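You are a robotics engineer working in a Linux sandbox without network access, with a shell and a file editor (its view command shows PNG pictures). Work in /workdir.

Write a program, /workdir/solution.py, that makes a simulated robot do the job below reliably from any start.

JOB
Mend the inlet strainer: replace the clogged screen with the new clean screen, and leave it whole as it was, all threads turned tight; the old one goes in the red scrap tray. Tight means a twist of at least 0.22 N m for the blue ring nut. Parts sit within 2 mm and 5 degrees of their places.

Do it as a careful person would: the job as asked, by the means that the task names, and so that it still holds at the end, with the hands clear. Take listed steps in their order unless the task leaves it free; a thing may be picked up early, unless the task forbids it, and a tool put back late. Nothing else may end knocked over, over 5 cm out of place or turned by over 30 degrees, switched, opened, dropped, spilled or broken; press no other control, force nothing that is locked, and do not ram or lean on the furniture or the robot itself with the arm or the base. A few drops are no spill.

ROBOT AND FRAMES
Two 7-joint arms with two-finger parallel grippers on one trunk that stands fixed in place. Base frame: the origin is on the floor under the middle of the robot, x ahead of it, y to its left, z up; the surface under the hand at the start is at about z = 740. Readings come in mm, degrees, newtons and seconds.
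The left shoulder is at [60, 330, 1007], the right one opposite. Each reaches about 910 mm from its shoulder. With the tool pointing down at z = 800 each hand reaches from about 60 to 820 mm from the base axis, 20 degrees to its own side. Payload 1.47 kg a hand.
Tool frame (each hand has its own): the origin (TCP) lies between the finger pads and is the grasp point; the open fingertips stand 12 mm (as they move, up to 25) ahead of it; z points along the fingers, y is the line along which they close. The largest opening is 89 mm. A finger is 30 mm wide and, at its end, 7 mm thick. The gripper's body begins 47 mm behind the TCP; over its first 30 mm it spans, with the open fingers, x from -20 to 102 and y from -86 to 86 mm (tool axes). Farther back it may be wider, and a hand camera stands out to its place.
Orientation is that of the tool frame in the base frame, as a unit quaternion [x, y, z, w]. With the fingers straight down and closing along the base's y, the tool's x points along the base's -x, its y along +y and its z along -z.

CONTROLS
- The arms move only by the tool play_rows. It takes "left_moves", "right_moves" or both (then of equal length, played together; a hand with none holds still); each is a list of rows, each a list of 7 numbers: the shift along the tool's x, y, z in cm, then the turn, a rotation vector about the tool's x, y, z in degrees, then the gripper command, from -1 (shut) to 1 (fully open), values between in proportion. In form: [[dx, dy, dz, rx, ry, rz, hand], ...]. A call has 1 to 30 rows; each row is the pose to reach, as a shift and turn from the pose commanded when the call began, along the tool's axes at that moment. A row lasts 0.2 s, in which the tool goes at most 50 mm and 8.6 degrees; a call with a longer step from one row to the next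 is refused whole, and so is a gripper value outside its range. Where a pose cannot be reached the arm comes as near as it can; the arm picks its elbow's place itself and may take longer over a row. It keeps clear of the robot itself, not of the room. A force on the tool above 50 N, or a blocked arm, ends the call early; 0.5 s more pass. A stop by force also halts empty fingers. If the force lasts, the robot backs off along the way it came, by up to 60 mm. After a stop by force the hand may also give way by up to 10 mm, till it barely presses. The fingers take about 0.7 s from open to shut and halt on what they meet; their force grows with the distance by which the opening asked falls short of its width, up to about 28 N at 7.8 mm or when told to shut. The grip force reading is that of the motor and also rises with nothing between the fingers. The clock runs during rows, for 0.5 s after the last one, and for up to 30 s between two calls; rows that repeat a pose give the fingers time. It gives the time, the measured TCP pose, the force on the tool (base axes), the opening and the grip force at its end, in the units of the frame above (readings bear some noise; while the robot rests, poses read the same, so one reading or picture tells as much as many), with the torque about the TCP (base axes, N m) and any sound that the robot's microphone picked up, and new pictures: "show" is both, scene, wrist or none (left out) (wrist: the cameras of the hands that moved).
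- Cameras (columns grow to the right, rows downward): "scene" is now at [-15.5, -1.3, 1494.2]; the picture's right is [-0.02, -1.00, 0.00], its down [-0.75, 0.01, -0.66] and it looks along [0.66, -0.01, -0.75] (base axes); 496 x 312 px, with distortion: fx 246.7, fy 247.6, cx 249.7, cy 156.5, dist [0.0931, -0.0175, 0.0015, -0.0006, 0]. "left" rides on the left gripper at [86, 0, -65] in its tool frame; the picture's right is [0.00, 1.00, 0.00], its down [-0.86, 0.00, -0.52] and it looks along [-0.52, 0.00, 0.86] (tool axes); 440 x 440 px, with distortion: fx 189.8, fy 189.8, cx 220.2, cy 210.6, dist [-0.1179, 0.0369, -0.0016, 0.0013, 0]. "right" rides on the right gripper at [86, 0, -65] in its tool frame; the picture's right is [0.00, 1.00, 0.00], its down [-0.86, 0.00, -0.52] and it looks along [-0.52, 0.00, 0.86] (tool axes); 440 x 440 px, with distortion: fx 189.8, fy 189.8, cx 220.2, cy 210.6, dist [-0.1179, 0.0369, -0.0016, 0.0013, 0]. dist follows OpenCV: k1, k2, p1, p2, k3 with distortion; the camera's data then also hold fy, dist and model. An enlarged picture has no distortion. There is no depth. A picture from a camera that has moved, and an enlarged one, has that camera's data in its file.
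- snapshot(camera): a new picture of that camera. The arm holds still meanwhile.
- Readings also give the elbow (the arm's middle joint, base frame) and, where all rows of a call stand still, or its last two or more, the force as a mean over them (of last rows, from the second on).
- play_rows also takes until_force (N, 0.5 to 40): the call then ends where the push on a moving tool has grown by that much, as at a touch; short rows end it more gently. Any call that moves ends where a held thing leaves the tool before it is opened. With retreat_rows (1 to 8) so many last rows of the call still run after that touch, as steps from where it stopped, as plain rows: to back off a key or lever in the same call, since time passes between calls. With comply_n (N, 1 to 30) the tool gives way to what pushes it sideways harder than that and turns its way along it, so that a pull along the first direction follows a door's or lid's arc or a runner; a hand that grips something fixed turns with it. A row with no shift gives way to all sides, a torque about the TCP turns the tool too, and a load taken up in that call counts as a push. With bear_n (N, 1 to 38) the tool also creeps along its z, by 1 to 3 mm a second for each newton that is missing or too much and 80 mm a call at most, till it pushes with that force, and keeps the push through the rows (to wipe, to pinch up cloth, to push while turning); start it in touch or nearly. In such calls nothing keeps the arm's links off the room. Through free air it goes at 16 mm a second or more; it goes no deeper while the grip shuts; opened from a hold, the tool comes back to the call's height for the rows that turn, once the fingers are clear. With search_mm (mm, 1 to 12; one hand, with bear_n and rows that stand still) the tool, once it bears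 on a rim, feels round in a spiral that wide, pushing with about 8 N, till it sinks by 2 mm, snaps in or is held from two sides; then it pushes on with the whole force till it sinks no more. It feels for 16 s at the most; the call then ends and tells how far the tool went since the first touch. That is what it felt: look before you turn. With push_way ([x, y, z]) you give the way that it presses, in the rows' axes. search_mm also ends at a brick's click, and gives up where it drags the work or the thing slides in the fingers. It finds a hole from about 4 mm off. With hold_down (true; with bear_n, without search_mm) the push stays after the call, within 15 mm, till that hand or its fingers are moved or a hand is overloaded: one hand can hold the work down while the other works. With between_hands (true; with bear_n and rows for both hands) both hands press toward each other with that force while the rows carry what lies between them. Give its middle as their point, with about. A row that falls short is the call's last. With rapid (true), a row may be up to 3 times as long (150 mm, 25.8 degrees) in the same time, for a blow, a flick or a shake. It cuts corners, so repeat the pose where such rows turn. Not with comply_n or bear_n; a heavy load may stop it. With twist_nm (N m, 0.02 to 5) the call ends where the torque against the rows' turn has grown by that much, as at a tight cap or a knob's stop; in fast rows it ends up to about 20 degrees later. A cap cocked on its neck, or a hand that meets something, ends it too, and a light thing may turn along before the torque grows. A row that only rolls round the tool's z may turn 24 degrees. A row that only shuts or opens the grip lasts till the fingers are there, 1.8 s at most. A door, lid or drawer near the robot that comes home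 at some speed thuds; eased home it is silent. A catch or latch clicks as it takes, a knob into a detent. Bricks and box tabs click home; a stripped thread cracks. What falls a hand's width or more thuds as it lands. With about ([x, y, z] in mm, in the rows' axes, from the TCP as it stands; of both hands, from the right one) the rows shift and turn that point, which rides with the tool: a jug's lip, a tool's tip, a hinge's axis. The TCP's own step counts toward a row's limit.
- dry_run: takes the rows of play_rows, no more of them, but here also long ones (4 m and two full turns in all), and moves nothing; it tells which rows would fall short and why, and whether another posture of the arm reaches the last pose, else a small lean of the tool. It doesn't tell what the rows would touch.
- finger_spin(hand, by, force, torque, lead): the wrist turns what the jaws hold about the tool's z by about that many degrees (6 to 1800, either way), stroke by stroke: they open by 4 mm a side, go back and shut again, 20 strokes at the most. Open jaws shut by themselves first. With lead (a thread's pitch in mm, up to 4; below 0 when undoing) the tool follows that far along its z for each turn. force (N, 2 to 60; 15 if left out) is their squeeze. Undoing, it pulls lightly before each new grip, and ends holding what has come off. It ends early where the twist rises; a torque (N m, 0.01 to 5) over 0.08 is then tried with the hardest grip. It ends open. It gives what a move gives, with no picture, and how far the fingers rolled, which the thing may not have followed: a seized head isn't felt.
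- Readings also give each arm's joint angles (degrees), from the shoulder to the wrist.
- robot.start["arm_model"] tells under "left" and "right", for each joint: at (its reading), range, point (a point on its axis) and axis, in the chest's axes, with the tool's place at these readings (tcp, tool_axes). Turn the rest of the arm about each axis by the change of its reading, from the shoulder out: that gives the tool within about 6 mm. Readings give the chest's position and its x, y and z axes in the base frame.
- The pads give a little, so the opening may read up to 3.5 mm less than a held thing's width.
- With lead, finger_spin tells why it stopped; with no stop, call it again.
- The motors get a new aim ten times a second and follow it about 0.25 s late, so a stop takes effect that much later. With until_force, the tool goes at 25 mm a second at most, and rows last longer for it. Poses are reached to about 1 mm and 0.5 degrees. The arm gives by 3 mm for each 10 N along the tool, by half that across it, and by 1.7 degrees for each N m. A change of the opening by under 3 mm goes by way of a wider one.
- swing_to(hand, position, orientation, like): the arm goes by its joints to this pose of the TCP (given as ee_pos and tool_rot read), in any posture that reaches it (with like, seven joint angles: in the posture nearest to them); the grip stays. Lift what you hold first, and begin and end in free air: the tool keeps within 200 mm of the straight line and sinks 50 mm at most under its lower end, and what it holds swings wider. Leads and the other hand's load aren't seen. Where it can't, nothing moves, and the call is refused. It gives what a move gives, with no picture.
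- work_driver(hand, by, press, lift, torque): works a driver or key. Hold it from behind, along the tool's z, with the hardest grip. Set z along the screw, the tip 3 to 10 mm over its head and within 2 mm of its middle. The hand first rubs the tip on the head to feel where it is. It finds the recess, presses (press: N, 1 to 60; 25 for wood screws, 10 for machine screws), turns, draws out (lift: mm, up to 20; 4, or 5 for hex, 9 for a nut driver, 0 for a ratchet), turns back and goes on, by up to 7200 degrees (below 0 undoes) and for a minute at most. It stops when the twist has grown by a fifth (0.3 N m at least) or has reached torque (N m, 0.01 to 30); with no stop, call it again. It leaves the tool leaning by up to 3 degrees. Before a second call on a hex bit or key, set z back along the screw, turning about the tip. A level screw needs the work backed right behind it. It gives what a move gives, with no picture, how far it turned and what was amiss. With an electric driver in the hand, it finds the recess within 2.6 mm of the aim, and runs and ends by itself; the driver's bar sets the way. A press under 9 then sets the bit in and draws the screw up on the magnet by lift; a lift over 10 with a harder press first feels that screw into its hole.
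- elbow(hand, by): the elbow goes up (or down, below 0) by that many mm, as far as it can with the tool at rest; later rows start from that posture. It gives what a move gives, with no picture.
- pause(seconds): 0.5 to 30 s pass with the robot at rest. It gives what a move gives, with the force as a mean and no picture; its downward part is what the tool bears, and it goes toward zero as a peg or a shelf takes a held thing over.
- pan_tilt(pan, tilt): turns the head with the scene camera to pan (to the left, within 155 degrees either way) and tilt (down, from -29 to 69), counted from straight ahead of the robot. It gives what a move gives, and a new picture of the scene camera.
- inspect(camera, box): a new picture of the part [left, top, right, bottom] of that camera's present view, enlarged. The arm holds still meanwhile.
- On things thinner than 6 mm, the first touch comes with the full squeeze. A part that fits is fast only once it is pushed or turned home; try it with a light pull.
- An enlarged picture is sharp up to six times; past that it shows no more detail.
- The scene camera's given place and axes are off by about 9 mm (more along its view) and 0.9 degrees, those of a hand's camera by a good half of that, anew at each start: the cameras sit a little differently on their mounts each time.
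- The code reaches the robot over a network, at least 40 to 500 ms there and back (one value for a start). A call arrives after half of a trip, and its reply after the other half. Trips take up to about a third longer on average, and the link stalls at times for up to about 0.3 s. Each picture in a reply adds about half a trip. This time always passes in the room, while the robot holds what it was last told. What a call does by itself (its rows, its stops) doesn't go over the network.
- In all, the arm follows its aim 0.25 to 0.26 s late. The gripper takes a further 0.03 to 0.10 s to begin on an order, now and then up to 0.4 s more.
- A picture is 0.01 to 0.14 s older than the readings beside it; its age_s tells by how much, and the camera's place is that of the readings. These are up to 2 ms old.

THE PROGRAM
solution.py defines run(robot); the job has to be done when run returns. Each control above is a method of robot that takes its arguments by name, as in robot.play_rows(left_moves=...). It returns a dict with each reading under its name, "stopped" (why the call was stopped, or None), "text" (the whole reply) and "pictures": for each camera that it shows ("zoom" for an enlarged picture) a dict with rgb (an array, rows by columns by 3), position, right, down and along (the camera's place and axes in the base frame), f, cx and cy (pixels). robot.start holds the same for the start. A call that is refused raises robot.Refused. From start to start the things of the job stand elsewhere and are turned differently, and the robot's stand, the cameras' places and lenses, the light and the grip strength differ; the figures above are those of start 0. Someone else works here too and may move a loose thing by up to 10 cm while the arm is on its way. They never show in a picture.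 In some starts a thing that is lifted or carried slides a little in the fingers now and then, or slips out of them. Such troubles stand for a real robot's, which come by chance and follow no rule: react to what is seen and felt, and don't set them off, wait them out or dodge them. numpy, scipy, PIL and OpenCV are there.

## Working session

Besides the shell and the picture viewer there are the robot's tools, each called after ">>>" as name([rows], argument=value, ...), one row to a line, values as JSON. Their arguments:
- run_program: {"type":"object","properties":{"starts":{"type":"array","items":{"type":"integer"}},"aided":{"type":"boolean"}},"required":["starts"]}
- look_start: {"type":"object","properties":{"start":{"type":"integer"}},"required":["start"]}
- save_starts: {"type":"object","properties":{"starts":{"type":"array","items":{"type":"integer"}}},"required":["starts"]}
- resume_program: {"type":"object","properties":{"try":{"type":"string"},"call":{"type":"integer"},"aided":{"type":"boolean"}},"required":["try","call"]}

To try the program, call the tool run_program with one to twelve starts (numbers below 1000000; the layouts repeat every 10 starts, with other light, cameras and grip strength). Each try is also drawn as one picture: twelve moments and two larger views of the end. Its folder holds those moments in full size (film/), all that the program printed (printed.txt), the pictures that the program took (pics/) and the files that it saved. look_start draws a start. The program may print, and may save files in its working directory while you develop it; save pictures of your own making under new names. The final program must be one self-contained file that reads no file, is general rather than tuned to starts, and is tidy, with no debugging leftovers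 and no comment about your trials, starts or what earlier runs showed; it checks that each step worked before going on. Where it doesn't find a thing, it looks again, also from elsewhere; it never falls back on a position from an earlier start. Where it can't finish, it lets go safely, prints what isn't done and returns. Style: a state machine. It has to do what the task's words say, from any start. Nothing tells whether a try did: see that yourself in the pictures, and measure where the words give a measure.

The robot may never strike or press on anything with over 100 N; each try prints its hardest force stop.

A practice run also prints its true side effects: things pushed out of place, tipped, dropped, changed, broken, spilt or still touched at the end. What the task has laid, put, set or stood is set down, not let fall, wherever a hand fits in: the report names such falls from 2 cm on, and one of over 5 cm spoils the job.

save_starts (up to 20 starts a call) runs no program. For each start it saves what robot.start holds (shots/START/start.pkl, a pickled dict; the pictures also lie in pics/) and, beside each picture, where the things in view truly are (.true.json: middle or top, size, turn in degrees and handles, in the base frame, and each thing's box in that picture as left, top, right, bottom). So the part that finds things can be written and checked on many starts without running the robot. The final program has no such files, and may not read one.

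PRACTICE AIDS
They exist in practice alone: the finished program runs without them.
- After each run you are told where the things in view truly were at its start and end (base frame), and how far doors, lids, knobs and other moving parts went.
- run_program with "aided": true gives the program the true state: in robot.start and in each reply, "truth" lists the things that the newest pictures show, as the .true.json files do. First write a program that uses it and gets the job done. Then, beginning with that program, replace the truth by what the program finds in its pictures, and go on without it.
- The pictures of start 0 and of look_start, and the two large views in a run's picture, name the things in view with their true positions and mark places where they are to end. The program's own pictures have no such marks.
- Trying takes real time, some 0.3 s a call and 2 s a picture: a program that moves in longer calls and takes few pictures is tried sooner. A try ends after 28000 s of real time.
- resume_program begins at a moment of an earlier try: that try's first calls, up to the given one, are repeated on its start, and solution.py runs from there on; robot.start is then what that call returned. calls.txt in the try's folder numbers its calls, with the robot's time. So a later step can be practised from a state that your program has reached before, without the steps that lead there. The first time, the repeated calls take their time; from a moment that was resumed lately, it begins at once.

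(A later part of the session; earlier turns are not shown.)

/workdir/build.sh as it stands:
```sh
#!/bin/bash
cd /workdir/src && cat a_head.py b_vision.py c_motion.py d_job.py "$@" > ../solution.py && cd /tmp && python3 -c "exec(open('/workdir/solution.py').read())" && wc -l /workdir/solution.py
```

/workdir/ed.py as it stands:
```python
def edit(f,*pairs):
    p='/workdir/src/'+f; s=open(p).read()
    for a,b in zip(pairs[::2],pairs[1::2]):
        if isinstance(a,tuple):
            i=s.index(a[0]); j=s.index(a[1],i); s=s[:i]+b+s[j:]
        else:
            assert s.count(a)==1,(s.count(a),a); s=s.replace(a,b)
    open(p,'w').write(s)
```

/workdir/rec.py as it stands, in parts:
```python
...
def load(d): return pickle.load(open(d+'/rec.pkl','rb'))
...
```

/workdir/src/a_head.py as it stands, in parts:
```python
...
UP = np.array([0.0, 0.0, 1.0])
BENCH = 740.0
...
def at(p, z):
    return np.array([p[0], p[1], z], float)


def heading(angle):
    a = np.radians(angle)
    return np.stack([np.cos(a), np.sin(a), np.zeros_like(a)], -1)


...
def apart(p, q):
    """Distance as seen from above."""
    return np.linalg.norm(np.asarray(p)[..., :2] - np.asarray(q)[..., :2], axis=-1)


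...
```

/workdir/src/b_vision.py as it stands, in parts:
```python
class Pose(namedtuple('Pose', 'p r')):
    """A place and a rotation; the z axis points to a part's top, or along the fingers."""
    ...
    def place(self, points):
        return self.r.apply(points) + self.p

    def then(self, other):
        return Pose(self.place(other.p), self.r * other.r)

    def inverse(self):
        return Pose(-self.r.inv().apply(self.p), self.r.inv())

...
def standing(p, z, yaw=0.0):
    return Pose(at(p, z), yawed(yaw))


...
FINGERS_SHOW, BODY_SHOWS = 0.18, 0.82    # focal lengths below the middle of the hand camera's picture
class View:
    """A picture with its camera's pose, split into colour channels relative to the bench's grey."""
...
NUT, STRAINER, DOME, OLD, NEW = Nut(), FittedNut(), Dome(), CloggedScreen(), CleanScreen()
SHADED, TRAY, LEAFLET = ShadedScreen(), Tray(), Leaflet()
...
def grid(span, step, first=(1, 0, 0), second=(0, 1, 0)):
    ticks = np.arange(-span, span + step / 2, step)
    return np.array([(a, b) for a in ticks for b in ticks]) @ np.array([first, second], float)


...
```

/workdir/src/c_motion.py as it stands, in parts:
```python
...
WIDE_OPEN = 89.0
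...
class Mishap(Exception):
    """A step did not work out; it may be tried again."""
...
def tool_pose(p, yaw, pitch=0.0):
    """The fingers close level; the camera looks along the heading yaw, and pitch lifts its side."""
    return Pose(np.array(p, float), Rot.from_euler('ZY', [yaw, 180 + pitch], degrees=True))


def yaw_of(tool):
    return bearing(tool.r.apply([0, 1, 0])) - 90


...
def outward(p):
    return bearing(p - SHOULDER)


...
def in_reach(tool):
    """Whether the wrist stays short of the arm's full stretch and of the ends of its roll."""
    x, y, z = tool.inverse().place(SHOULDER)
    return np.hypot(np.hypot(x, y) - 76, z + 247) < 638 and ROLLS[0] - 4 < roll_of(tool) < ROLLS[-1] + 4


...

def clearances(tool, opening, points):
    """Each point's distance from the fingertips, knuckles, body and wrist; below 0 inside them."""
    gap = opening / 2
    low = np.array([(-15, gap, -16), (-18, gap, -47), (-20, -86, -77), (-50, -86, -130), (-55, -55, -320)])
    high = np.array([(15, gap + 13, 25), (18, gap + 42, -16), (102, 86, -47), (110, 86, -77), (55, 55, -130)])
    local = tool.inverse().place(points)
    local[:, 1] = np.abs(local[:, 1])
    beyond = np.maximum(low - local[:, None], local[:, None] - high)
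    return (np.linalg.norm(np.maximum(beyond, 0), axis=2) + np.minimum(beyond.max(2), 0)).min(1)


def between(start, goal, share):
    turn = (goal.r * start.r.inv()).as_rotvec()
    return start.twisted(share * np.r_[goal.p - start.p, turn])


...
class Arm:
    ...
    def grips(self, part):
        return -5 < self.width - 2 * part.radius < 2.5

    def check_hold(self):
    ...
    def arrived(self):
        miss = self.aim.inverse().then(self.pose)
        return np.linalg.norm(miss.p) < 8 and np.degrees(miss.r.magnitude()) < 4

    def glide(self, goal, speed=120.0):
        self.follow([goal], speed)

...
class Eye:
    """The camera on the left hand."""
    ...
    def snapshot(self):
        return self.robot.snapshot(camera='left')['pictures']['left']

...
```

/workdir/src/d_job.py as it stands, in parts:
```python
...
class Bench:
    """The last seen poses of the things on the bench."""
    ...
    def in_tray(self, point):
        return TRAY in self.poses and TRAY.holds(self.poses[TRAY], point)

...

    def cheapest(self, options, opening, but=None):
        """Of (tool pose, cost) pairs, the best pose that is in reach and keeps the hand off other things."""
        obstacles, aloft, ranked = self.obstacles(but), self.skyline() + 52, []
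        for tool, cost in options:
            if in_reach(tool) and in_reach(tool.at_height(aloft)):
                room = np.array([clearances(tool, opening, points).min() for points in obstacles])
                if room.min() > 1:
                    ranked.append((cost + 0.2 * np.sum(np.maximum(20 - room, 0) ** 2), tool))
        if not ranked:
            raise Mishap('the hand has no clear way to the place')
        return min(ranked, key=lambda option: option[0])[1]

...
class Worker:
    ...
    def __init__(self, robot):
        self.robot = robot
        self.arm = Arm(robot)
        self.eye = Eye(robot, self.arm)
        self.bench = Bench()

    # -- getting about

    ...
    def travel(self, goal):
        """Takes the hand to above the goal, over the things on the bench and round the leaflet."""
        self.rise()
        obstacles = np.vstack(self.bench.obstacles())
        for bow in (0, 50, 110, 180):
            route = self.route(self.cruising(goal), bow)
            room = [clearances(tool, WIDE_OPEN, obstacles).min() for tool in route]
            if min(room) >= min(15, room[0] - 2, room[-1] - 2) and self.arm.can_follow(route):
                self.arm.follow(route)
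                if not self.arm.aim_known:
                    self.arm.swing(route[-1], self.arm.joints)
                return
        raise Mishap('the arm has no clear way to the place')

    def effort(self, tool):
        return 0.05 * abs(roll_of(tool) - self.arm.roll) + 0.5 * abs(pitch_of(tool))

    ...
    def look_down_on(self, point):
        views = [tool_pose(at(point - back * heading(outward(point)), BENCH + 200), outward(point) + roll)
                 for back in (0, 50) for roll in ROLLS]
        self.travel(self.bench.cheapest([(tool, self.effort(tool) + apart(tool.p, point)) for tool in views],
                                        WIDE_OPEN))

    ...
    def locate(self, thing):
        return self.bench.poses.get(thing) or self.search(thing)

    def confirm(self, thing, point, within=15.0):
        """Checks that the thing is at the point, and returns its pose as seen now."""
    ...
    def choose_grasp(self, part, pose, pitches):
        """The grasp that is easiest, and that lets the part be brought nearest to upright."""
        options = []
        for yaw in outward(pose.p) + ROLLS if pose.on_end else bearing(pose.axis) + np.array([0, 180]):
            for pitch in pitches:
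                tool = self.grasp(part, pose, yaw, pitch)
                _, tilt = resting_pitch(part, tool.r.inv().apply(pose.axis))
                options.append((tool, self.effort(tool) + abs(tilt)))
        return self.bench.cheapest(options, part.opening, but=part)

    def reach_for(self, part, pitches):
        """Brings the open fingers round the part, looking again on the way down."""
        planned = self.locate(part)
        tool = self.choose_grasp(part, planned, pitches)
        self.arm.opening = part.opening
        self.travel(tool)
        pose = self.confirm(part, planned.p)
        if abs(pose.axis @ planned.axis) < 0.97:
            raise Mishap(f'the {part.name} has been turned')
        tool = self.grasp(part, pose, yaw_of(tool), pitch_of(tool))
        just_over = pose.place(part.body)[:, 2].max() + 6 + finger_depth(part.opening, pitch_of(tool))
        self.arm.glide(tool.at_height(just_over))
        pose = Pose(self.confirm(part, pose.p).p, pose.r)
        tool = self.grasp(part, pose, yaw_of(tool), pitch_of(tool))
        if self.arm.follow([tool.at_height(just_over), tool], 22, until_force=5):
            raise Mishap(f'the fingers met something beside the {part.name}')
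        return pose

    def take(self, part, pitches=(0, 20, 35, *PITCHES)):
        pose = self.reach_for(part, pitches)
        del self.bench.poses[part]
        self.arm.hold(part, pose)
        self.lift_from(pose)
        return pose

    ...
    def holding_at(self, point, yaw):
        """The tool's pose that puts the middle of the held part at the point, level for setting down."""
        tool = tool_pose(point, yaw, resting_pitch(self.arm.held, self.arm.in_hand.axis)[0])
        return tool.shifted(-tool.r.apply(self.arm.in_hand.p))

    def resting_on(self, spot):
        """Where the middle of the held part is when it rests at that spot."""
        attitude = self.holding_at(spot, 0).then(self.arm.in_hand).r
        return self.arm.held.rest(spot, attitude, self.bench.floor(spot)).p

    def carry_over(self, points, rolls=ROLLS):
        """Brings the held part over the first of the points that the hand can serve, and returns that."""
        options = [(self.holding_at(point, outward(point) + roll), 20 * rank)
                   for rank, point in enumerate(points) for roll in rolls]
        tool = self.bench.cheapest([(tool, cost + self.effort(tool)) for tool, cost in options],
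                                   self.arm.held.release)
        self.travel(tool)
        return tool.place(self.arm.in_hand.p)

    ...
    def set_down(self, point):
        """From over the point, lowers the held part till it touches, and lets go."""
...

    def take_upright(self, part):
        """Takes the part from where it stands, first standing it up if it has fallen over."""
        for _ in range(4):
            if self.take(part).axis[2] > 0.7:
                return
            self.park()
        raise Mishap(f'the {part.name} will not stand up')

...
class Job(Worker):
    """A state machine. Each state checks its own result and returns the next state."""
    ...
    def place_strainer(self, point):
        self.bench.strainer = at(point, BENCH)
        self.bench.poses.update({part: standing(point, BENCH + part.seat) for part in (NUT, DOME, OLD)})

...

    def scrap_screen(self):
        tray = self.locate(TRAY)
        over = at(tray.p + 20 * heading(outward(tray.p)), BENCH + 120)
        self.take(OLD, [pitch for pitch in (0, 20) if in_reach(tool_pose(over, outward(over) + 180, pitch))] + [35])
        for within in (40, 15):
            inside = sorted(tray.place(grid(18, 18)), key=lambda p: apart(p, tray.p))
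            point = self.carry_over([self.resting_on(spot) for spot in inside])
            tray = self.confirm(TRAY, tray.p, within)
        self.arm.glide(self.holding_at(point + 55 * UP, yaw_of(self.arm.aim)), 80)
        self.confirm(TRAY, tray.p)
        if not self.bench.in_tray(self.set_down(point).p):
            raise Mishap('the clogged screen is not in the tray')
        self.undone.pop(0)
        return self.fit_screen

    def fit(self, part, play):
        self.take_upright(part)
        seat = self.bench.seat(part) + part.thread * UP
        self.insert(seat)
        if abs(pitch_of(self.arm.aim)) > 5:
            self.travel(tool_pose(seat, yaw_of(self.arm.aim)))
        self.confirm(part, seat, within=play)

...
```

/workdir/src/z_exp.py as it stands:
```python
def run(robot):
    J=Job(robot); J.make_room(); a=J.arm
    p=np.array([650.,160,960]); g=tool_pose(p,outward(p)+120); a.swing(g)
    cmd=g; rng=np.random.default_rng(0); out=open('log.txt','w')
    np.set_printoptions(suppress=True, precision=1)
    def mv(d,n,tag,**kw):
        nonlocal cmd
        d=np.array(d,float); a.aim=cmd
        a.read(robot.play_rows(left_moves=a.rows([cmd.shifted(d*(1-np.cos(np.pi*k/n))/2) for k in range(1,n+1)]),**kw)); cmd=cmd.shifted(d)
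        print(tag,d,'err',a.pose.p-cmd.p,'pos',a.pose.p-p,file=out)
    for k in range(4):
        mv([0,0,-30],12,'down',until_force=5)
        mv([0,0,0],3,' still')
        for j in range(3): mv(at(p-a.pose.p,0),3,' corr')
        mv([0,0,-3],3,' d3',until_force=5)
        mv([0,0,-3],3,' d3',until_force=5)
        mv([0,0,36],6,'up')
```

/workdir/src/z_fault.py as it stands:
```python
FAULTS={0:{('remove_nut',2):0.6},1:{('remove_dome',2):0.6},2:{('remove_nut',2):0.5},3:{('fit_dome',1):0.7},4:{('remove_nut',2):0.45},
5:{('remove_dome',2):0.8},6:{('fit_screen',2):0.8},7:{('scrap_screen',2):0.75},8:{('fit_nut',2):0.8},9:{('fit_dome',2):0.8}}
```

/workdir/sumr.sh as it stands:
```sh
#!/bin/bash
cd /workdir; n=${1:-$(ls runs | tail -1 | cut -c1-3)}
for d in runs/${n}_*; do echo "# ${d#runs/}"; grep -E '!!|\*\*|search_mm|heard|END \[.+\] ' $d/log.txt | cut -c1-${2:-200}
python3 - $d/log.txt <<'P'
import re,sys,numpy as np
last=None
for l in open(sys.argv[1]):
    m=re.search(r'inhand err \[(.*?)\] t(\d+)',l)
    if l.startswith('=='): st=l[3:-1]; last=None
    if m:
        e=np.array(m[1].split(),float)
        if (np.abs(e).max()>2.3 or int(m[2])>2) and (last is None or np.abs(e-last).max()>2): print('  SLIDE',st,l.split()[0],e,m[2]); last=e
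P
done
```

```bash
cd /workdir && grep -B2 -A3 -m1 '== fit_nut' runs/018_start0/log.txt | cut -c1-120; grep -m2 '  strainer' runs/018_start0/log.txt; sed -n 120,126p runs/018_start0/calls.txt | cut -c1-100
cat > src/z_resume.py <<'E'
def _resume(s):
    import re
    d='/workdir/runs/'+TRY; r=[r for r in _pk.load(open(d+'/rec.pkl','rb')) if r['n']<=CALL][-1]; pic=r['pic']
    T=Pose(r['tool'][0],Rot.from_quat(r['tool'][1]))
    given=Pose(T.place(Eye.mount.p),Rot.from_matrix(np.c_[pic['right'],pic['down'],pic['along']]))
    s.eye.correction=given.inverse().then(Pose(r['cam'][0],Rot.from_quat(r['cam'][1]))); s.eye.grey=r['grey']
    L=[[np.array(x.replace(',',' ').split(),float) for x in re.findall(r'\[(.*?)\]',l)] for l in open(d+'/log.txt') if l.startswith('  strainer')]
    s.place_strainer(L[1][0]); s.bench.poses[LEAFLET]=standing(L[0][2],BENCH,L[0][3][2])
    for th in (NUT,DOME,OLD,NEW,TRAY):
        c,t,y=r['truth'][th.name]; s.bench.poses[th]=standing(c,c[2],y if th is TRAY else 0)
        if t>10: del s.bench.poses[th]
    o=_pk.load(open(d+'/rec.pkl','rb'))[0]; s.bench.overview=View(o['pic'],Pose(o['cam'][0],Rot.from_quat(o['cam'][1])),o['grey'],FINGERS_SHOW)
    return getattr(s,STATE)
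Job.make_room=_resume
E
echo "TRY,CALL,STATE='018_start0',123,'fit_nut'" > src/z_exp.py; ./build.sh z_dev.py z_resume.py z_exp.py
```

```text
   122 play_ 249.0 [650.9 159.6 886.6] y-181 p0.1 J14 f [ 0.1 -0.3  0.1] w 53.8   
  spy dome [650.  159.7 815. ] -> True [649.6 159.7 815. ] 0 q 0.81 [0.35, 0.81] err [-0.4 -0.3 -0. ]
== fit_nut
   125 play_ 254.2 [503.4 169.1 891.7] y-115 p-33.9 J52 f [-0.8  0.1  0. ] w 82.0   
   126 swing 255.2 [503.4 170.4 891.3] y-115 p-33.9 J52 f [-0.2  0.9  0.2] w 82.0   
  spy ring nut [503.2 169.8 749. ] -> True [503.6 169.5 749. ] 180 q 0.83 [0.83] err [-0.4  0.5  0. ]
  strainer [654.6 157.7 740. ] [1.0] leaf [857.6  78.1 740. ] [ 0.   0.  -2.5]
  strainer [650.  159.7 740. ] [ 2.4 -3.8  0.5]
120 245.7 s play_rows
121 247.0 s play_rows
122 249.0 s play_rows
123 249.3 s inspect
124 250.0 s dry_run
125 254.2 s play_rows
126 255.2 s swing_to
1392 /workdir/solution.py
```

>>> resume_program(try="018_start0", call=123, aided=true)

```text
start 0: the program crashed; ended at 250 s after 0 calls; force stops 0; side effects: none; picture: runs/020_start0/film.png
truly, at the start (base frame, mm): clean screen middle [563.0, 168.0, 765.0], turned -14.0 degrees; clear strainer dome middle [650.0, 160.0, 815.0], turned -90.0 degrees; blue ring nut middle [650.0, 160.0, 787.0], turned -90.0 degrees; clogged screen middle [650.0, 160.0, 811.0], turned -90.0 degrees; red scrap tray top [724.0, -39.0, 744.0], turned -103.0 degrees; red scrap tray middle [724.0, -39.0, 757.0], turned -103.0 degrees
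truly, at the end (base frame, mm): clean screen middle [650.0, 160.0, 811.0], turned -13.0 degrees; clear strainer dome middle [650.0, 160.0, 815.0], turned -91.0 degrees; blue ring nut middle [504.0, 169.0, 749.0], turned -61.0 degrees; clogged screen middle [724.0, -42.0, 769.0], turned 125.0 degrees; red scrap tray top [724.0, -39.0, 744.0], turned -103.0 degrees; red scrap tray middle [724.0, -39.0, 757.0], turned -103.0 degrees; strainer leaflet middle [938.0, 74.0, 873.0], turned -93.0 degrees
Traceback (most recent call last):
  File "solution.py", line 1373, in run
    _J[0]=Job(_Proxy(robot))
          ~~~^^^^^^^^^^^^^^^
  File "solution.py", line 1130, in __init__
    super().__init__(robot)
    ~~~~~~~~~~~~~~~~^^^^^^^
  File "solution.py", line 872, in __init__
    self.eye = Eye(robot, self.arm)
               ~~~^^^^^^^^^^^^^^^^^
  File "solution.py", line 758, in __init__
    self.balance(robot.start['pictures']['left'])
                 ~~~~~~~~~~~~~~~~~~~~~~~^^^^^^^^
KeyError: 'left'
```

```bash
cd /workdir && d=$(ls -d runs/* | tail -1); echo $d; grep -E 'spy|until|heldfit|!!|\*\*' $d/log.txt | cut -c1-150 | head -50
```

```text
runs/020_start0
!! CRASH Traceback (most recent call last):
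```

```bash
cd /workdir && cat >> src/z_resume.py <<'E'
_run0=run
def run(robot):
    robot.start=robot.snapshot(camera='left'); _run0(robot)
E
./build.sh z_dev.py z_resume.py z_exp.py
```

```text
1395 /workdir/solution.py
```

>>> resume_program(try="018_start0", call=123, aided=true)

```text
start 0: the program crashed; ended at 250 s after 1 calls; force stops 0; side effects: none; picture: runs/021_start0/film.png
truly, at the start (base frame, mm): clean screen middle [563.0, 168.0, 765.0], turned -14.0 degrees; clear strainer dome middle [650.0, 160.0, 815.0], turned -90.0 degrees; blue ring nut middle [650.0, 160.0, 787.0], turned -90.0 degrees; clogged screen middle [650.0, 160.0, 811.0], turned -90.0 degrees; red scrap tray top [724.0, -39.0, 744.0], turned -103.0 degrees; red scrap tray middle [724.0, -39.0, 757.0], turned -103.0 degrees
truly, at the end (base frame, mm): clean screen middle [650.0, 160.0, 811.0], turned -13.0 degrees; clear strainer dome middle [650.0, 160.0, 815.0], turned -91.0 degrees; blue ring nut middle [504.0, 169.0, 749.0], turned -61.0 degrees; clogged screen middle [724.0, -42.0, 769.0], turned 125.0 degrees; red scrap tray top [724.0, -39.0, 744.0], turned -103.0 degrees; red scrap tray middle [724.0, -39.0, 757.0], turned -103.0 degrees; strainer leaflet middle [938.0, 74.0, 873.0], turned -93.0 degrees
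Traceback (most recent call last):
  File "solution.py", line 1394, in run
    robot.start=robot.snapshot(camera='left'); _run0(robot)
                                               ~~~~~^^^^^^^
  File "solution.py", line 1373, in run
    _J[0]=Job(_Proxy(robot))
          ~~~^^^^^^^^^^^^^^^
  File "solution.py", line 1130, in __init__
    super().__init__(robot)
    ~~~~~~~~~~~~~~~~^^^^^^^
  File "solution.py", line 871, in __init__
    self.arm = Arm(robot)
               ~~~^^^^^^^
  File "solution.py", line 647, in __init__
    self.read(robot.start)
    ~~~~~~~~~^^^^^^^^^^^^^
  File "solution.py", line 651, in read
    self.pose = Pose(np.array(reply['left_ee_pos']), Rot.from_quat(reply['left_tool_rot']))
                              ~~~~~^^^^^^^^^^^^^^^
KeyError: 'left_ee_pos'
```

```bash
cd /workdir && d=$(ls -d runs/* | tail -1); echo $d; grep -E 'spy|until|heldfit|!!|\*\*' $d/log.txt | cut -c1-150 | head -50
```

```text
runs/021_start0
!! CRASH Traceback (most recent call last):
```

```bash
cd /workdir && sed -i "s/robot.start=robot.snapshot(camera='left');/robot.start={**robot.pause(seconds=0.5),**{k:v for k,v in robot.snapshot(camera='left').items() if k in('pictures','truth')}};/" src/z_resume.py; ./build.sh z_dev.py z_resume.py z_exp.py
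```

```text
1395 /workdir/solution.py
```

>>> resume_program(try="018_start0", call=123, aided=true)

```text
start 0: the program ran to its end; ended at 435 s after 75 calls; force stops 0; side effects: none; picture: runs/022_start0/film.png
truly, at the start (base frame, mm): clean screen middle [563.0, 168.0, 765.0], turned -14.0 degrees; clear strainer dome middle [650.0, 160.0, 815.0], turned -90.0 degrees; blue ring nut middle [650.0, 160.0, 787.0], turned -90.0 degrees; clogged screen middle [650.0, 160.0, 811.0], turned -90.0 degrees; red scrap tray top [724.0, -39.0, 744.0], turned -103.0 degrees; red scrap tray middle [724.0, -39.0, 757.0], turned -103.0 degrees
truly, at the end (base frame, mm): clean screen middle [650.0, 160.0, 811.0], turned -13.0 degrees; clear strainer dome middle [650.0, 160.0, 815.0], turned -91.0 degrees; blue ring nut middle [650.0, 160.0, 787.0], turned 105.0 degrees; clogged screen middle [724.0, -42.0, 769.0], turned 125.0 degrees; red scrap tray top [724.0, -39.0, 744.0], turned -103.0 degrees; red scrap tray middle [724.0, -39.0, 757.0], turned -103.0 degrees
```

```bash
cd /workdir && d=$(ls -d runs/* | tail -1); echo $d; grep -E 'spy|until|heldfit|!!|\*\*' $d/log.txt | cut -c1-150 | head -50
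```

```text
runs/022_start0
  spy ring nut [504.5 170.2 750. ] -> True [503.8 169.6 749. ] 180 q 0.9 [0.9] err [-0.2  0.6  0. ]
  spy ring nut [503.8 169.6 749. ] -> True [503.1 169.2 749. ] 180 q 0.98 [0.98] err [-0.9  0.2  0. ]
  spy ring nut [503.1 169.2 749. ] -> True [503.2 169.  749. ] 180 q 0.9 [0.9] err [-0.8 -0.   0. ]
   9 play_ until_force 263.8 [503.  168.5 769.1] y-255 p-33.8 J-28 f [ 0.8  0.7 -0.8] w 82.0   
  heldfit ring nut [-1.6  0.2  1.7] 0.7 q 0.89
  ** ADOPT ring nut [-1.6  0.   1.7] 0.7 err [ 1.4  0.1 -2. ]
  heldfit ring nut [0.1 0.2 0.1] 0.0 q 0.91
   18 play_ until_force 284.3 [506.2  39.7 769.6] y-259 p56.5 J-151 f [ 0.2 -0.3  0.2] w 57.7 inhand err [ 1.3 -0.1 -1.6] t90 stopped in row 14 (left 
  spy ring nut [510.   19.7 768.9] -> True [511.7  19.2 768.9] 90 q 0.96 [0.96] err [-0.3 -0.8 -0.1]
  spy ring nut [511.7  19.2 768.9] -> True [511.1  20.4 768.9] 90 q 1.0 [1.0] err [-0.9  0.4 -0.1]
  spy ring nut [511.1  20.4 768.9] -> True [511.3  20.4 768.9] 90 q 1.0 [1.0] err [-0.7  0.4 -0.1]
   28 play_ until_force 302.2 [512.9  12.5 768.6] y-260 p-33.9 J-29 f [-0.7 -0.1  0.4] w 81.4   
  heldfit ring nut [0.2 0.2 0. ] 2.5 q 1.0
  heldfit ring nut [0.  0.2 0. ] 2.5 q 0.99
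   37 play_ until_force 321.7 [510.1  19.9 764.6] y-260 p56.0 J-151 f [-0.2 -0.4  0.3] w 57.7 inhand err [-0.1  0.1 -0.2] t0 stopped in row 11 (left h
  spy ring nut [510.   19.7 749. ] -> True [510.1  19.1 749. ] 0 q 1.0 [1.0] err [ 0.1 -0.9  0. ]
  spy ring nut [510.1  19.1 749. ] -> True [510.1  19.5 749. ] 0 q 0.99 [0.99] err [ 0.1 -0.5  0. ]
  spy ring nut [510.1  19.5 749. ] -> True [510.1  19.5 749. ] 0 q 0.99 [0.99] err [ 0.1 -0.5  0. ]
   47 play_ until_force 336.7 [510.3  19.9 764.5] y-259 p-0.1 J-42 f [-1.3  0.6  0.1] w 82.0   
  heldfit ring nut [-0.5  0.   0.3] 0.2 q 0.99
  heldfit ring nut [-0.5  0.2  0.3] 0.2 q 0.99
   56 play_ until_force 356.1 [650.1 159.7 808.3] y-241 p0.0 J-45 f [-0.2  1.1  0.7] w 58.1 inhand err [-0.7 -0.  -0.3] t0 stopped in row 25 (left han
  spy ring nut [650.  159.7 793. ] -> True [649.9 159.9 793.1] 0 q 1.0 [0.31, 1.0] err [-0.1 -0.1  0.1]
  spy ring nut [649.9 159.9 793.1] -> True [649.7 159.8 792.9] 0 q 1.0 [0.31, 1.0] err [-0.3 -0.2 -0.1]
  spy ring nut [649.7 159.8 792.9] -> True [649.9 159.7 792.4] 0 q 1.0 [0.37, 1.0] err [-0.1 -0.3 -0.6]
   66 play_ until_force 368.4 [650.6 159.3 807.4] y-241 p-0.1 J-45 f [ 1.   0.1 -0.6] w 82.1   
  spy ring nut [650.  159.7 787. ] -> True [649.8 159.6 787. ] 0 q 1.0 [0.31, 1.0] err [-0.2 -0.4  0. ]
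```

```bash
cd /workdir && ./build.sh z_dev.py z_fault.py
```

```text
1379 /workdir/solution.py
```

>>> run_program(starts=[2,3,4,5,6,7,8,9], aided=true)

```text
start 2: the program ran to its end; ended at 342 s after 156 calls; force stops 0; side effects: none; picture: runs/023_start2/film.png
truly, at the start (base frame, mm): clean screen middle [681.0, 241.0, 765.0], turned 104.0 degrees; clear strainer dome middle [600.0, 160.0, 815.0], turned -90.0 degrees; blue ring nut middle [600.0, 160.0, 787.0], turned -90.0 degrees; clogged screen middle [600.0, 160.0, 811.0], turned -90.0 degrees; red scrap tray top [557.0, -11.0, 744.0], turned -109.0 degrees; red scrap tray middle [557.0, -11.0, 757.0], turned -109.0 degrees
truly, at the end (base frame, mm): clean screen middle [601.0, 159.0, 811.0], turned 95.0 degrees; clear strainer dome middle [600.0, 160.0, 815.0], turned -88.0 degrees; blue ring nut middle [600.0, 160.0, 787.0], turned -64.0 degrees; clogged screen middle [557.0, -12.0, 769.0], turned -126.0 degrees; red scrap tray top [557.0, -11.0, 744.0], turned -109.0 degrees; red scrap tray middle [557.0, -11.0, 757.0], turned -109.0 degrees; strainer leaflet middle [887.0, 111.0, 873.0], turned -97.0 degrees

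start 3: the program ran to its end; ended at 323 s after 188 calls; force stops 0; side effects: none; picture: runs/023_start3/film.png
truly, at the start (base frame, mm): clean screen middle [533.0, 154.0, 765.0], turned -9.0 degrees; clear strainer dome middle [650.0, 110.0, 815.0], turned -90.0 degrees; blue ring nut middle [650.0, 110.0, 787.0], turned -90.0 degrees; clogged screen middle [650.0, 110.0, 811.0], turned -90.0 degrees; red scrap tray top [612.0, -109.0, 744.0], turned -116.0 degrees; red scrap tray middle [612.0, -109.0, 757.0], turned -116.0 degrees
truly, at the end (base frame, mm): clean screen middle [650.0, 110.0, 811.0], turned -9.0 degrees; clear strainer dome middle [543.0, 62.0, 769.0], turned -30.0 degrees; blue ring nut middle [569.0, 291.0, 749.0], turned 6.0 degrees; clogged screen middle [610.0, -107.0, 769.0], turned -158.0 degrees; red scrap tray top [612.0, -109.0, 744.0], turned -116.0 degrees; red scrap tray middle [612.0, -109.0, 757.0], turned -116.0 degrees
Stopped, because the dome is not between the fingers. Not done: the strainer is not closed and tight again.

start 4: the program ran to its end; ended at 329 s after 158 calls; force stops 0; side effects: none; picture: runs/023_start4/film.png
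truly, at the start (base frame, mm): clean screen middle [687.0, 61.0, 765.0], turned 70.0 degrees; clear strainer dome middle [700.0, 160.0, 815.0], turned -90.0 degrees; blue ring nut middle [700.0, 160.0, 787.0], turned -90.0 degrees; clogged screen middle [700.0, 160.0, 811.0], turned -90.0 degrees; red scrap tray top [697.0, -61.0, 744.0], turned 102.0 degrees; red scrap tray middle [697.0, -61.0, 757.0], turned 102.0 degrees
truly, at the end (base frame, mm): clean screen middle [700.0, 160.0, 811.0], turned 78.0 degrees; clear strainer dome middle [700.0, 160.0, 815.0], turned -90.0 degrees; blue ring nut middle [700.0, 160.0, 787.0], turned 7.0 degrees; clogged screen middle [696.0, -61.0, 769.0], turned -167.0 degrees; red scrap tray top [697.0, -61.0, 744.0], turned 102.0 degrees; red scrap tray middle [697.0, -61.0, 757.0], turned 102.0 degrees

start 5: the program ran to its end; ended at 317 s after 157 calls; force stops 0; side effects: none; picture: runs/023_start5/film.png
truly, at the start (base frame, mm): clean screen middle [664.0, 182.0, 765.0], turned -133.0 degrees; clear strainer dome middle [650.0, 110.0, 815.0], turned -90.0 degrees; blue ring nut middle [650.0, 110.0, 787.0], turned -90.0 degrees; clogged screen middle [650.0, 110.0, 811.0], turned -90.0 degrees; red scrap tray top [562.0, -34.0, 744.0], turned 161.0 degrees; red scrap tray middle [562.0, -34.0, 757.0], turned 161.0 degrees
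truly, at the end (base frame, mm): clean screen middle [650.0, 109.0, 811.0], turned -139.0 degrees; clear strainer dome middle [650.0, 110.0, 815.0], turned -88.0 degrees; blue ring nut middle [650.0, 110.0, 787.0], turned -81.0 degrees; clogged screen middle [561.0, -34.0, 769.0], turned -106.0 degrees; red scrap tray top [562.0, -34.0, 744.0], turned 161.0 degrees; red scrap tray middle [562.0, -34.0, 757.0], turned 161.0 degrees; strainer leaflet middle [860.0, 179.0, 873.0], turned -89.0 degrees

start 6: the program ran to its end; ended at 357 s after 192 calls; force stops 0; side effects: none; picture: runs/023_start6/film.png
truly, at the start (base frame, mm): clean screen middle [588.0, -63.0, 765.0], turned -2.0 degrees; clear strainer dome middle [700.0, 110.0, 815.0], turned -90.0 degrees; blue ring nut middle [700.0, 110.0, 787.0], turned -90.0 degrees; clogged screen middle [700.0, 110.0, 811.0], turned -90.0 degrees; red scrap tray top [754.0, -84.0, 744.0], turned -102.0 degrees; red scrap tray middle [754.0, -84.0, 757.0], turned -102.0 degrees
truly, at the end (base frame, mm): clean screen middle [700.0, 110.0, 811.0], turned 105.0 degrees; clear strainer dome middle [700.0, 110.0, 815.0], turned -91.0 degrees; blue ring nut middle [700.0, 110.0, 787.0], turned -72.0 degrees; clogged screen middle [755.0, -84.0, 769.0], turned 178.0 degrees; red scrap tray top [754.0, -84.0, 744.0], turned -102.0 degrees; red scrap tray middle [754.0, -84.0, 757.0], turned -102.0 degrees

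start 7: the program ran to its end; ended at 381 s after 204 calls; force stops 0; side effects: none; picture: runs/023_start7/film.png
truly, at the start (base frame, mm): clean screen middle [710.0, 42.0, 765.0], turned -64.0 degrees; clear strainer dome middle [600.0, 110.0, 815.0], turned -90.0 degrees; blue ring nut middle [600.0, 110.0, 787.0], turned -90.0 degrees; clogged screen middle [600.0, 110.0, 811.0], turned -90.0 degrees; red scrap tray top [461.0, -74.0, 744.0], turned -101.0 degrees; red scrap tray middle [461.0, -74.0, 757.0], turned -101.0 degrees
truly, at the end (base frame, mm): clean screen middle [710.0, 42.0, 765.0], turned -64.0 degrees; clear strainer dome middle [441.0, 130.0, 769.0], turned -96.0 degrees; blue ring nut middle [560.0, 309.0, 749.0], turned -61.0 degrees; clogged screen middle [342.0, -28.0, 757.0], turned 84.0 degrees; red scrap tray top [346.0, 20.0, 744.0], turned 174.0 degrees; red scrap tray middle [346.0, 20.0, 757.0], turned 174.0 degrees; strainer leaflet middle [896.0, 134.0, 873.0], turned -89.0 degrees
Stopped, because the scrap tray is not where it should be. Not done: the clogged screen is not in the scrap tray; the clean screen is not fitted; the strainer is not closed and tight again.

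start 8: the program ran to its end; ended at 505 s after 237 calls; force stops 0; side effects: st ring on the floor; picture: runs/023_start8/film.png
truly, at the start (base frame, mm): clean screen middle [614.0, 66.0, 765.0], turned -11.0 degrees; clear strainer dome middle [650.0, 160.0, 815.0], turned -90.0 degrees; blue ring nut middle [650.0, 160.0, 787.0], turned -90.0 degrees; clogged screen middle [650.0, 160.0, 811.0], turned -90.0 degrees; red scrap tray top [657.0, -71.0, 744.0], turned -105.0 degrees; red scrap tray middle [657.0, -71.0, 757.0], turned -105.0 degrees
truly, at the end (base frame, mm): clean screen middle [650.0, 160.0, 811.0], turned -2.0 degrees; clear strainer dome middle [650.0, 160.0, 815.0], turned -92.0 degrees; blue ring nut middle [1032.0, 1296.0, 9.0], turned -7.0 degrees; clogged screen middle [657.0, -71.0, 769.0], turned -178.0 degrees; red scrap tray top [657.0, -71.0, 744.0], turned -105.0 degrees; red scrap tray middle [657.0, -71.0, 757.0], turned -105.0 degrees
Stopped, because the ring nut is nowhere to be seen. Not done: the strainer is not closed and tight again.

start 9: the program ran to its end; ended at 343 s after 161 calls; force stops 0; side effects: none; picture: runs/023_start9/film.png
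truly, at the start (base frame, mm): clean screen middle [500.0, 177.0, 765.0], turned 19.0 degrees; clear strainer dome middle [600.0, 160.0, 815.0], turned -90.0 degrees; blue ring nut middle [600.0, 160.0, 787.0], turned -90.0 degrees; clogged screen middle [600.0, 160.0, 811.0], turned -90.0 degrees; red scrap tray top [492.0, -8.0, 744.0], turned -24.0 degrees; red scrap tray middle [492.0, -8.0, 757.0], turned -24.0 degrees
truly, at the end (base frame, mm): clean screen middle [601.0, 160.0, 811.0], turned 20.0 degrees; clear strainer dome middle [372.0, 309.0, 761.0], turned 90.0 degrees; blue ring nut middle [560.0, 360.0, 749.0], turned -55.0 degrees; clogged screen middle [492.0, -7.0, 769.0], turned -111.0 degrees; red scrap tray top [492.0, -8.0, 744.0], turned -24.0 degrees; red scrap tray middle [492.0, -8.0, 757.0], turned -24.0 degrees; strainer leaflet middle [849.0, 294.0, 873.0], turned -84.0 degrees
Stopped, because the arm fell short of its aim. Not done: the strainer is not closed and tight again.
```

```bash
cd /workdir && ./sumr.sh | grep -vE 'SLIDE|heard' | cut -c1-150 | uniq -c
```

```text
      1 # 023_start2
      1   ** INJECT ['remove_nut', 2]
      1 !! MISHAP the arm fell short of its aim
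      1   ** ADOPT dome [-0.3  0.   4. ] 1.4 err [ 0.1  0.5 -0.3]
      1   ** ADOPT clogged screen [-0.3  0.  -5.7] 0.6 err [ 0.5  0.6 -0.6]
      1   ** PECKS clean screen 2 True gap -0.5
      1   ** PECKS dome 2 True gap 0.1
      1 # 023_start3
      1   ** PECKS clean screen 2 True gap 0.2
      1   ** INJECT ['fit_dome', 1]
      1 !! MISHAP the arm fell short of its aim
      5 !! MISHAP the dome is not between the fingers
      1 END ['the strainer is not closed and tight again'] cpu 14
      1 # 023_start4
      1   ** INJECT ['remove_nut', 2]
      1 !! MISHAP the arm fell short of its aim
      1 # 023_start5
      1   ** INJECT ['remove_dome', 2]
      1 !! MISHAP the arm fell short of its aim
      1 # 023_start6
      1   ** ADOPT ring nut [ 0.7 -0.  -2. ] 0.4 err [-0.8 -0.1 -0.2]
      1   ** INJECT ['fit_screen', 2]
      1 !! MISHAP the arm fell short of its aim
      1   ** ADOPT clean screen [-1.3  0.   1.9] 0.1 err [ 1.3  0.1 -2.4]
      1 # 023_start7
      1   ** INJECT ['scrap_screen', 2]
      1 !! MISHAP the arm fell short of its aim
      1   ** MOVED scrap tray [461. -74. 757.] [456. -72. 758.] 1
      1   ** MOVED scrap tray [457. -70. 849.] [407. -63. 847.] 0
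      1 !! MISHAP the scrap tray is not where it should be
      1   ** MOVED scrap tray [408. -63. 847.] [344.  21. 848.] 0
      1   ** MOVED scrap tray [346.  21. 848.] [343.  70. 848.] 0
      1 !! MISHAP the scrap tray is not where it should be
      1   ** MOVED scrap tray [343.  70. 848.] [291. -16. 848.] 0
      1   ** ADOPT clogged screen [ 4.6 -0.  -4.7] 0.4 err [-5.5 -2.3  4.6]
      1   ** MOVED scrap tray [291. -16. 848.] [289. -20. 794.] 0
      1   ** ADOPT clogged screen [-2.   0.   2.1] 1.1 err [-3.9 -1.3  1.7]
      1   ** MOVED scrap tray [289. -19. 848.] [241.  -2. 849.] 0
      1 !! MISHAP the scrap tray is not where it should be
      1   ** MOVED scrap tray [242.  -2. 849.] [292. -16. 847.] 0
      1   ** ADOPT clogged screen [-0.9 -0.   4.6] 2.3 err [ 1.1 -1.3 -5. ]
      1   ** MOVED scrap tray [291. -13. 848.] [245.   3. 848.] 1
      1 !! MISHAP the scrap tray is not where it should be
      1   ** MOVED scrap tray [245.   3. 848.] [292. -16. 848.] 0
      1   ** MOVED scrap tray [290. -15. 847.] [244.   0. 847.] 0
      1 !! MISHAP the scrap tray is not where it should be
      1   ** MOVED scrap tray [244.   0. 847.] [344.  21. 847.] 0
      1   ** ADOPT clogged screen [-1.   0.   0.4] 0.1 err [ 0.9 -1.8 -0.9]
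      1 END ['the clogged screen is not in the scrap tray', 'the clean screen is not fitted', 'the strainer is not closed and tight again'] cpu 16
      1 # 023_start8
      1   ** ADOPT ring nut [-1.5 -0.   1.9] 1.3 err [ 1.6  0.2 -0.4]
      1   ** INJECT ['fit_nut', 2]
      1 !! MISHAP the arm fell short of its aim
      5 !! MISHAP the ring nut is nowhere to be seen
      1 END ['the strainer is not closed and tight again'] cpu 11
      1 # 023_start9
      1   ** ADOPT ring nut [-1.3  0.  -1.6] 0.2 err [ 0.1 -0.4 -0.1]
      1   ** ADOPT dome [0.8 0.  4.7] 0.5 err [-0.1 -0.3  0.3]
      1   ** INJECT ['fit_dome', 2]
      6 !! MISHAP the arm fell short of its aim
      1 END ['the strainer is not closed and tight again'] cpu 11
```

```bash
cd /workdir && sed -n '/INJECT/,$p' runs/023_start3/log.txt | cut -c1-150 | sed -n '6,16p'; sed -n '/INJECT/,$p' runs/023_start9/log.txt | cut -c1-220 | sed -n '6,24p'; python3 - <<'E'
import pickle
s=pickle.load(open('/workdir/shots/0/start.pkl','rb'))
print([j['range'] for j in s['arm_model']['left']['joints']] if 'joints' in s['arm_model']['left'] else s['arm_model']['left'])
E
```

```text
   124 play_ 228.5 [450.1  30.1 879.4] y-132 p-0.0 J83 f [-0.2  0.5  0. ] w 0.0   
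== fit_dome
  spy dome [549.5  53.6 765. ] -> True [540.8  58.8 769. ] 180 q 1.0 [1.0] err [-0.2 -1.2  0. ]
   128 play_ 233.0 [539.7  58.6 883.4] y-75 p-34.2 J84 f [ 1.1  0.3 -0.5] w 62.5   
   129 swing 233.8 [541.   58.8 883.5] y-75 p-34.1 J84 f [-0.2  0.3 -0.1] w 62.5   
  spy dome [540.8  58.8 769. ] -> True [541.6  60.3 769. ] 180 q 0.98 [0.98] err [0.6 0.3 0. ]
   131 play_ 236.0 [542.9  61.4 829.3] y-75 p-34.2 J74 f [ 0.5  1.  -0.3] w 62.5   
  spy dome [541.6  60.3 769. ] -> True [541.7  59.5 769. ] 180 q 0.78 [0.78] err [ 0.7 -0.5  0. ]
   133 play_ until_force 240.2 [541.5  59.4 776.6] y-75 p-34.1 J65 f [ 0.1 -0.2 -0.5] w 62.5   
   134 play_ 241.7 [541.8  59.7 776.4] y-74 p-34.1 J65 f [ 0.5 -0.3 -0.8] w 43.5   
!! MISHAP the dome is not between the fingers
== fit_dome
   121 play_ 270.1 [523.3 166.4 937.1] y-192 p0.5 J6 f [ 0.3 -0.3  0.2] w 0.0   
   122 play_ 277.1 [459.4 161.8 970.9] y3 p-0.3 J-152 f [-1.4 -0.5 -0.5] w 0.0   
   123 play_ 278.4 [459.6 161.9 971.3] y2 p-0.3 J-152 f [ 0.9 -0.7  0.6] w 0.0   
   124 swing 279.6 [459.5 159.5 970.2] y2 p-0.3 J-152 f [0.4 1.1 0.1] w 0.0   
  spy dome [368.6 306.  765. ] -> True [370.7 307.5 760.7] 94 q 1.0 [1.0] err [-1.3 -1.5 -0.3]
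   128 play_ 288.7 [418.1 225.6 931.8] y-212 p-15.2 J-11 f [ 0.2 -0.6  0.4] w 62.2   
   129 play_ 296.2 [365.  308.8 885.4] y-31 p-33.4 J100 f [ 0.1  0.2 -0.1] w 62.2   
   130 play_ 298.2 [364.6 310.2 883.9] y-26 p-33.8 J105 f [ 0.5  0.1 -0.4] w 62.2   
  spy dome [370.7 307.5 760.7] -> True [371.7 308.6 760.7] 94 q 1.0 [1.0] err [-0.3 -0.4 -0.3]
   132 play_ 300.5 [364.7 310.3 884.1] y-26 p-33.8 J105 f [-0.5 -0.3  0.4] w 62.2   
!! MISHAP the arm fell short of its aim
== recover
   133 pause 302.9 [364.7 310.3 884.1] y-26 p-33.8 J105 f [1.  0.6 0.4] w 62.2   
== fit_dome
   135 play_ 304.9 [365.5 311.5 884.1] y-26 p-34.2 J104 f [ 0.3  0.2 -0.9] w 62.2   
   136 swing 306.1 [365.6 311.4 884.2] y-26 p-34.2 J104 f [-0.3 -0.9  0.2] w 62.2   
  spy dome [371.7 308.6 760.7] -> True [372.  308.6 760.7] 94 q 1.0 [1.0] err [-0.  -0.4 -0.3]
   138 play_ 308.2 [365.5 311.4 883.3] y-26 p-34.2 J104 f [ 0.3  1.2 -0.4] w 62.2   
{'at': [92.5, -61.53, -52.41, 118.07, -45.98, 104.4, -133.7], 'range': [[-175.0, 175.0], [-116.0, 118.0], [-175.0, 175.0], [-3.0, 181.0], [-175.0, 175.0], [-95.0, 178.0], [-175.0, 175.0]], 'point': [[60.0, 330.0, 0.0], [60.0, 330.0, 0.0], [71.2, 587.3, 139.7], [112.1, 570.2, 167.8], [372.4, 378.7, 305.2], [372.4, 378.7, 305.2], [424.9, 323.7, 208.2]], 'axis': [[0.0, 0.0, -1.0], [0.9991, -0.0436, 0.0], [-0.0383, -0.8782, -0.4767], [0.6259, 0.3508, -0.6965], [-0.6693, 0.7001, -0.2489], [0.7228, 0.691, 0.0], [0.0, 0.0001, 1.0]], 'slides': [False, False, False, False, False, False, False], 'tcp': [424.9, 323.7, 58.4], 'tool_axes': [[-1.0, -0.0002, 0.0], [-0.0002, 1.0, -0.0001], [0.0, -0.0001, -1.0]]}
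```

```bash
cd /workdir && python3 - <<'E'
from ed import edit
edit('c_motion.py',
('def clearances','    local = tool.inverse().place(points)'),'''def clearances(tool, openings, points):
    """Each point's distance from the fingertips, knuckles, body and wrist, as the fingers go between two openings."""
    shut, wide = np.array(openings) / 2
    low = np.array([(-15, shut, -16), (-18, shut, -47), (-20, -86, -77), (-50, -86, -130), (-55, -55, -320)])
    high = np.array([(15, wide + 13, 25), (18, wide + 42, -16), (102, 86, -47), (110, 86, -77), (55, 55, -130)])
''',
"        return -5 < self.width - 2 * part.radius < 2.5\n","        return 2 * part.radius - 5 < self.width < 2 * part.body[:, 0].max() + 2.5\n")
edit('d_job.py',
"def cheapest(self, options, opening, but=None):","def cheapest(self, options, openings=(0, WIDE_OPEN), but=None):",
"clearances(tool, opening, points)","clearances(tool, openings, points)",
"clearances(tool, WIDE_OPEN, obstacles)","clearances(tool, (0, WIDE_OPEN), obstacles)",
""" for tool in views],
                                        WIDE_OPEN))""",""" for tool in views]))""",
"""                options.append((tool, self.effort(tool) + abs(tilt)))
        return self.bench.cheapest(options, part.opening, but=part)""",
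"""                failures = sum(alike(tool, other) for other in self.failed_grasps)
                options.append((tool, self.effort(tool) + abs(tilt) + 120 * failures))
        return self.bench.cheapest(options, (2 * part.radius, part.opening), but=part)""",
"""        self.arm.opening = part.opening
""","""        self.failed_grasps.append(tool)
        self.arm.opening = part.opening
""",
"""            raise Mishap(f'the fingers met something beside the {part.name}')
""","""            raise Mishap(f'the fingers met something beside the {part.name}')
        self.failed_grasps.clear()
""",
"""        self.bench = Bench()
""","""        self.bench = Bench()
        self.failed_grasps = []
""",
"""                                   self.arm.held.release)""","""                                   (2 * self.arm.held.radius, self.arm.held.release))""",
('    def scrap_screen','    def fit(self'),'''    def scrap_screen(self):
        tray = self.locate(TRAY)
        if not self.bench.in_tray(self.locate(OLD).p):
            over = at(tray.p + 20 * heading(outward(tray.p)), BENCH + 135)
            pitches = [pitch for pitch in (0, 20) if in_reach(tool_pose(over, outward(over) + 180, pitch))]
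            self.take(OLD, pitches + [35])
            if not self.bench.in_tray(self.set_in_tray(tray).p):
                raise Mishap('the clogged screen is not in the tray')
        self.undone.pop(0)
        return self.fit_screen

''',
"    def take_upright(self","""    def set_in_tray(self, tray):
        \"\"\"Sets the held part near the middle of the tray, looking at the tray again on the way.\"\"\"
        for within in (40, 15):
            inside = sorted(tray.place(grid(18, 18)), key=lambda p: apart(p, tray.p))
            point = self.carry_over([self.resting_on(spot) for spot in inside])
            tray = self.confirm(TRAY, tray.p, within)
        self.arm.glide(self.holding_at(point + 55 * UP, yaw_of(self.arm.aim)), 80)
        self.confirm(TRAY, tray.p)
        return self.set_down(point)

    def take_upright(self""")
edit('c_motion.py',"def between(start",'''def alike(a, b, shift=25.0, turn=25.0):
    return np.linalg.norm(a.p - b.p) < shift and np.degrees((a.r * b.r.inv()).magnitude()) < turn


def between(start''',
('        miss = self.aim.inverse()','    def glide'),"        return alike(self.aim, self.pose, shift=8, turn=4)\n\n")
E
./build.sh z_dev.py z_fault.py
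```

```text
1391 /workdir/solution.py
```

>>> run_program(starts=[7], aided=true)

```text
start 7: the program ran to its end; ended at 361 s after 157 calls; force stops 0; side effects: none; picture: runs/024_start7/film.png
truly, at the start (base frame, mm): clean screen middle [710.0, 42.0, 765.0], turned -64.0 degrees; clear strainer dome middle [600.0, 110.0, 815.0], turned -90.0 degrees; blue ring nut middle [600.0, 110.0, 787.0], turned -90.0 degrees; clogged screen middle [600.0, 110.0, 811.0], turned -90.0 degrees; red scrap tray top [461.0, -74.0, 744.0], turned -101.0 degrees; red scrap tray middle [461.0, -74.0, 757.0], turned -101.0 degrees
truly, at the end (base frame, mm): clean screen middle [601.0, 110.0, 811.0], turned -69.0 degrees; clear strainer dome middle [600.0, 110.0, 815.0], turned -91.0 degrees; blue ring nut middle [600.0, 110.0, 787.0], turned 59.0 degrees; clogged screen middle [422.0, -64.0, 757.0], turned -173.0 degrees; red scrap tray top [461.0, -75.0, 744.0], turned -102.0 degrees; red scrap tray middle [461.0, -75.0, 757.0], turned -102.0 degrees; strainer leaflet middle [896.0, 134.0, 873.0], turned -89.0 degrees
```

```bash
cd /workdir && ./sumr.sh | grep -vE 'SLIDE|heard' | cut -c1-150 | uniq -c; echo "TRY,CALL,STATE='023_start3',126,'fit_dome'" > src/z_exp.py; ./build.sh z_dev.py z_resume.py z_exp.py
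```

```text
      1 # 024_start7
      1   ** ADOPT ring nut [-1.5 -0.   1.6] 0.5 err [ 0.4 -0.4 -0. ]
      1   ** INJECT ['scrap_screen', 2]
      1 !! MISHAP the arm fell short of its aim
      1   ** MOVED clean screen [710.  42. 765.] [741. 116. 765.] 0
      1 !! MISHAP the clean screen is not where it should be
      1   ** PECKS dome 2 True gap -0.0
1407 /workdir/solution.py
```

>>> resume_program(try="023_start3", call=126, aided=true)

```text
start 3: the program ran to its end; ended at 455 s after 115 calls; force stops 0; side effects: none; picture: runs/025_start3/film.png
truly, at the start (base frame, mm): clean screen middle [533.0, 154.0, 765.0], turned -9.0 degrees; clear strainer dome middle [650.0, 110.0, 815.0], turned -90.0 degrees; blue ring nut middle [650.0, 110.0, 787.0], turned -90.0 degrees; clogged screen middle [650.0, 110.0, 811.0], turned -90.0 degrees; red scrap tray top [612.0, -109.0, 744.0], turned -116.0 degrees; red scrap tray middle [612.0, -109.0, 757.0], turned -116.0 degrees
truly, at the end (base frame, mm): clean screen middle [650.0, 110.0, 811.0], turned -9.0 degrees; clear strainer dome middle [650.0, 110.0, 815.0], turned -20.0 degrees; blue ring nut middle [650.0, 110.0, 787.0], turned -5.0 degrees; clogged screen middle [610.0, -107.0, 769.0], turned -158.0 degrees; red scrap tray top [612.0, -109.0, 744.0], turned -116.0 degrees; red scrap tray middle [612.0, -109.0, 757.0], turned -116.0 degrees
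```

```bash
cd /workdir && ./sumr.sh | cut -c1-150 | uniq -c; echo "TRY,CALL,STATE='023_start9',126,'fit_dome'" > src/z_exp.py; ./build.sh z_dev.py z_resume.py z_exp.py
```

```text
      1 # 025_start3
      1   ** ADOPT dome [0.2 0.  3. ] 0.1 err [ 1.1  0.3 -0.1]
      1   ** PECKS ring nut 2 True gap 0.0
      1 END ['the clean screen is not fitted', 'the strainer is not closed and tight again'] cpu 11
      1   SLIDE fit_dome 11 [ 9.8 -0.4 18. ] 174
      1   SLIDE fit_dome 30 [-0.2  0.1  0.8] 94
      1   SLIDE fit_dome 70 [ 0.4 -0.1  2.9] 0
1407 /workdir/solution.py
```

>>> resume_program(try="023_start9", call=126, aided=true)

```text
start 9: the program ran to its end; ended at 453 s after 93 calls; force stops 0; side effects: none; picture: runs/026_start9/film.png
truly, at the start (base frame, mm): clean screen middle [500.0, 177.0, 765.0], turned 19.0 degrees; clear strainer dome middle [600.0, 160.0, 815.0], turned -90.0 degrees; blue ring nut middle [600.0, 160.0, 787.0], turned -90.0 degrees; clogged screen middle [600.0, 160.0, 811.0], turned -90.0 degrees; red scrap tray top [492.0, -8.0, 744.0], turned -24.0 degrees; red scrap tray middle [492.0, -8.0, 757.0], turned -24.0 degrees
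truly, at the end (base frame, mm): clean screen middle [601.0, 160.0, 811.0], turned 20.0 degrees; clear strainer dome middle [340.0, 426.0, 761.0], turned -164.0 degrees; blue ring nut middle [560.0, 360.0, 749.0], turned -55.0 degrees; clogged screen middle [492.0, -7.0, 769.0], turned -111.0 degrees; red scrap tray top [492.0, -8.0, 744.0], turned -24.0 degrees; red scrap tray middle [492.0, -8.0, 757.0], turned -24.0 degrees; strainer leaflet middle [849.0, 294.0, 873.0], turned -84.0 degrees
Stopped, because the arm has no clear way to the place. Not done: the clogged screen is not in the scrap tray; the clean screen is not fitted; the strainer is not closed and tight again.
```

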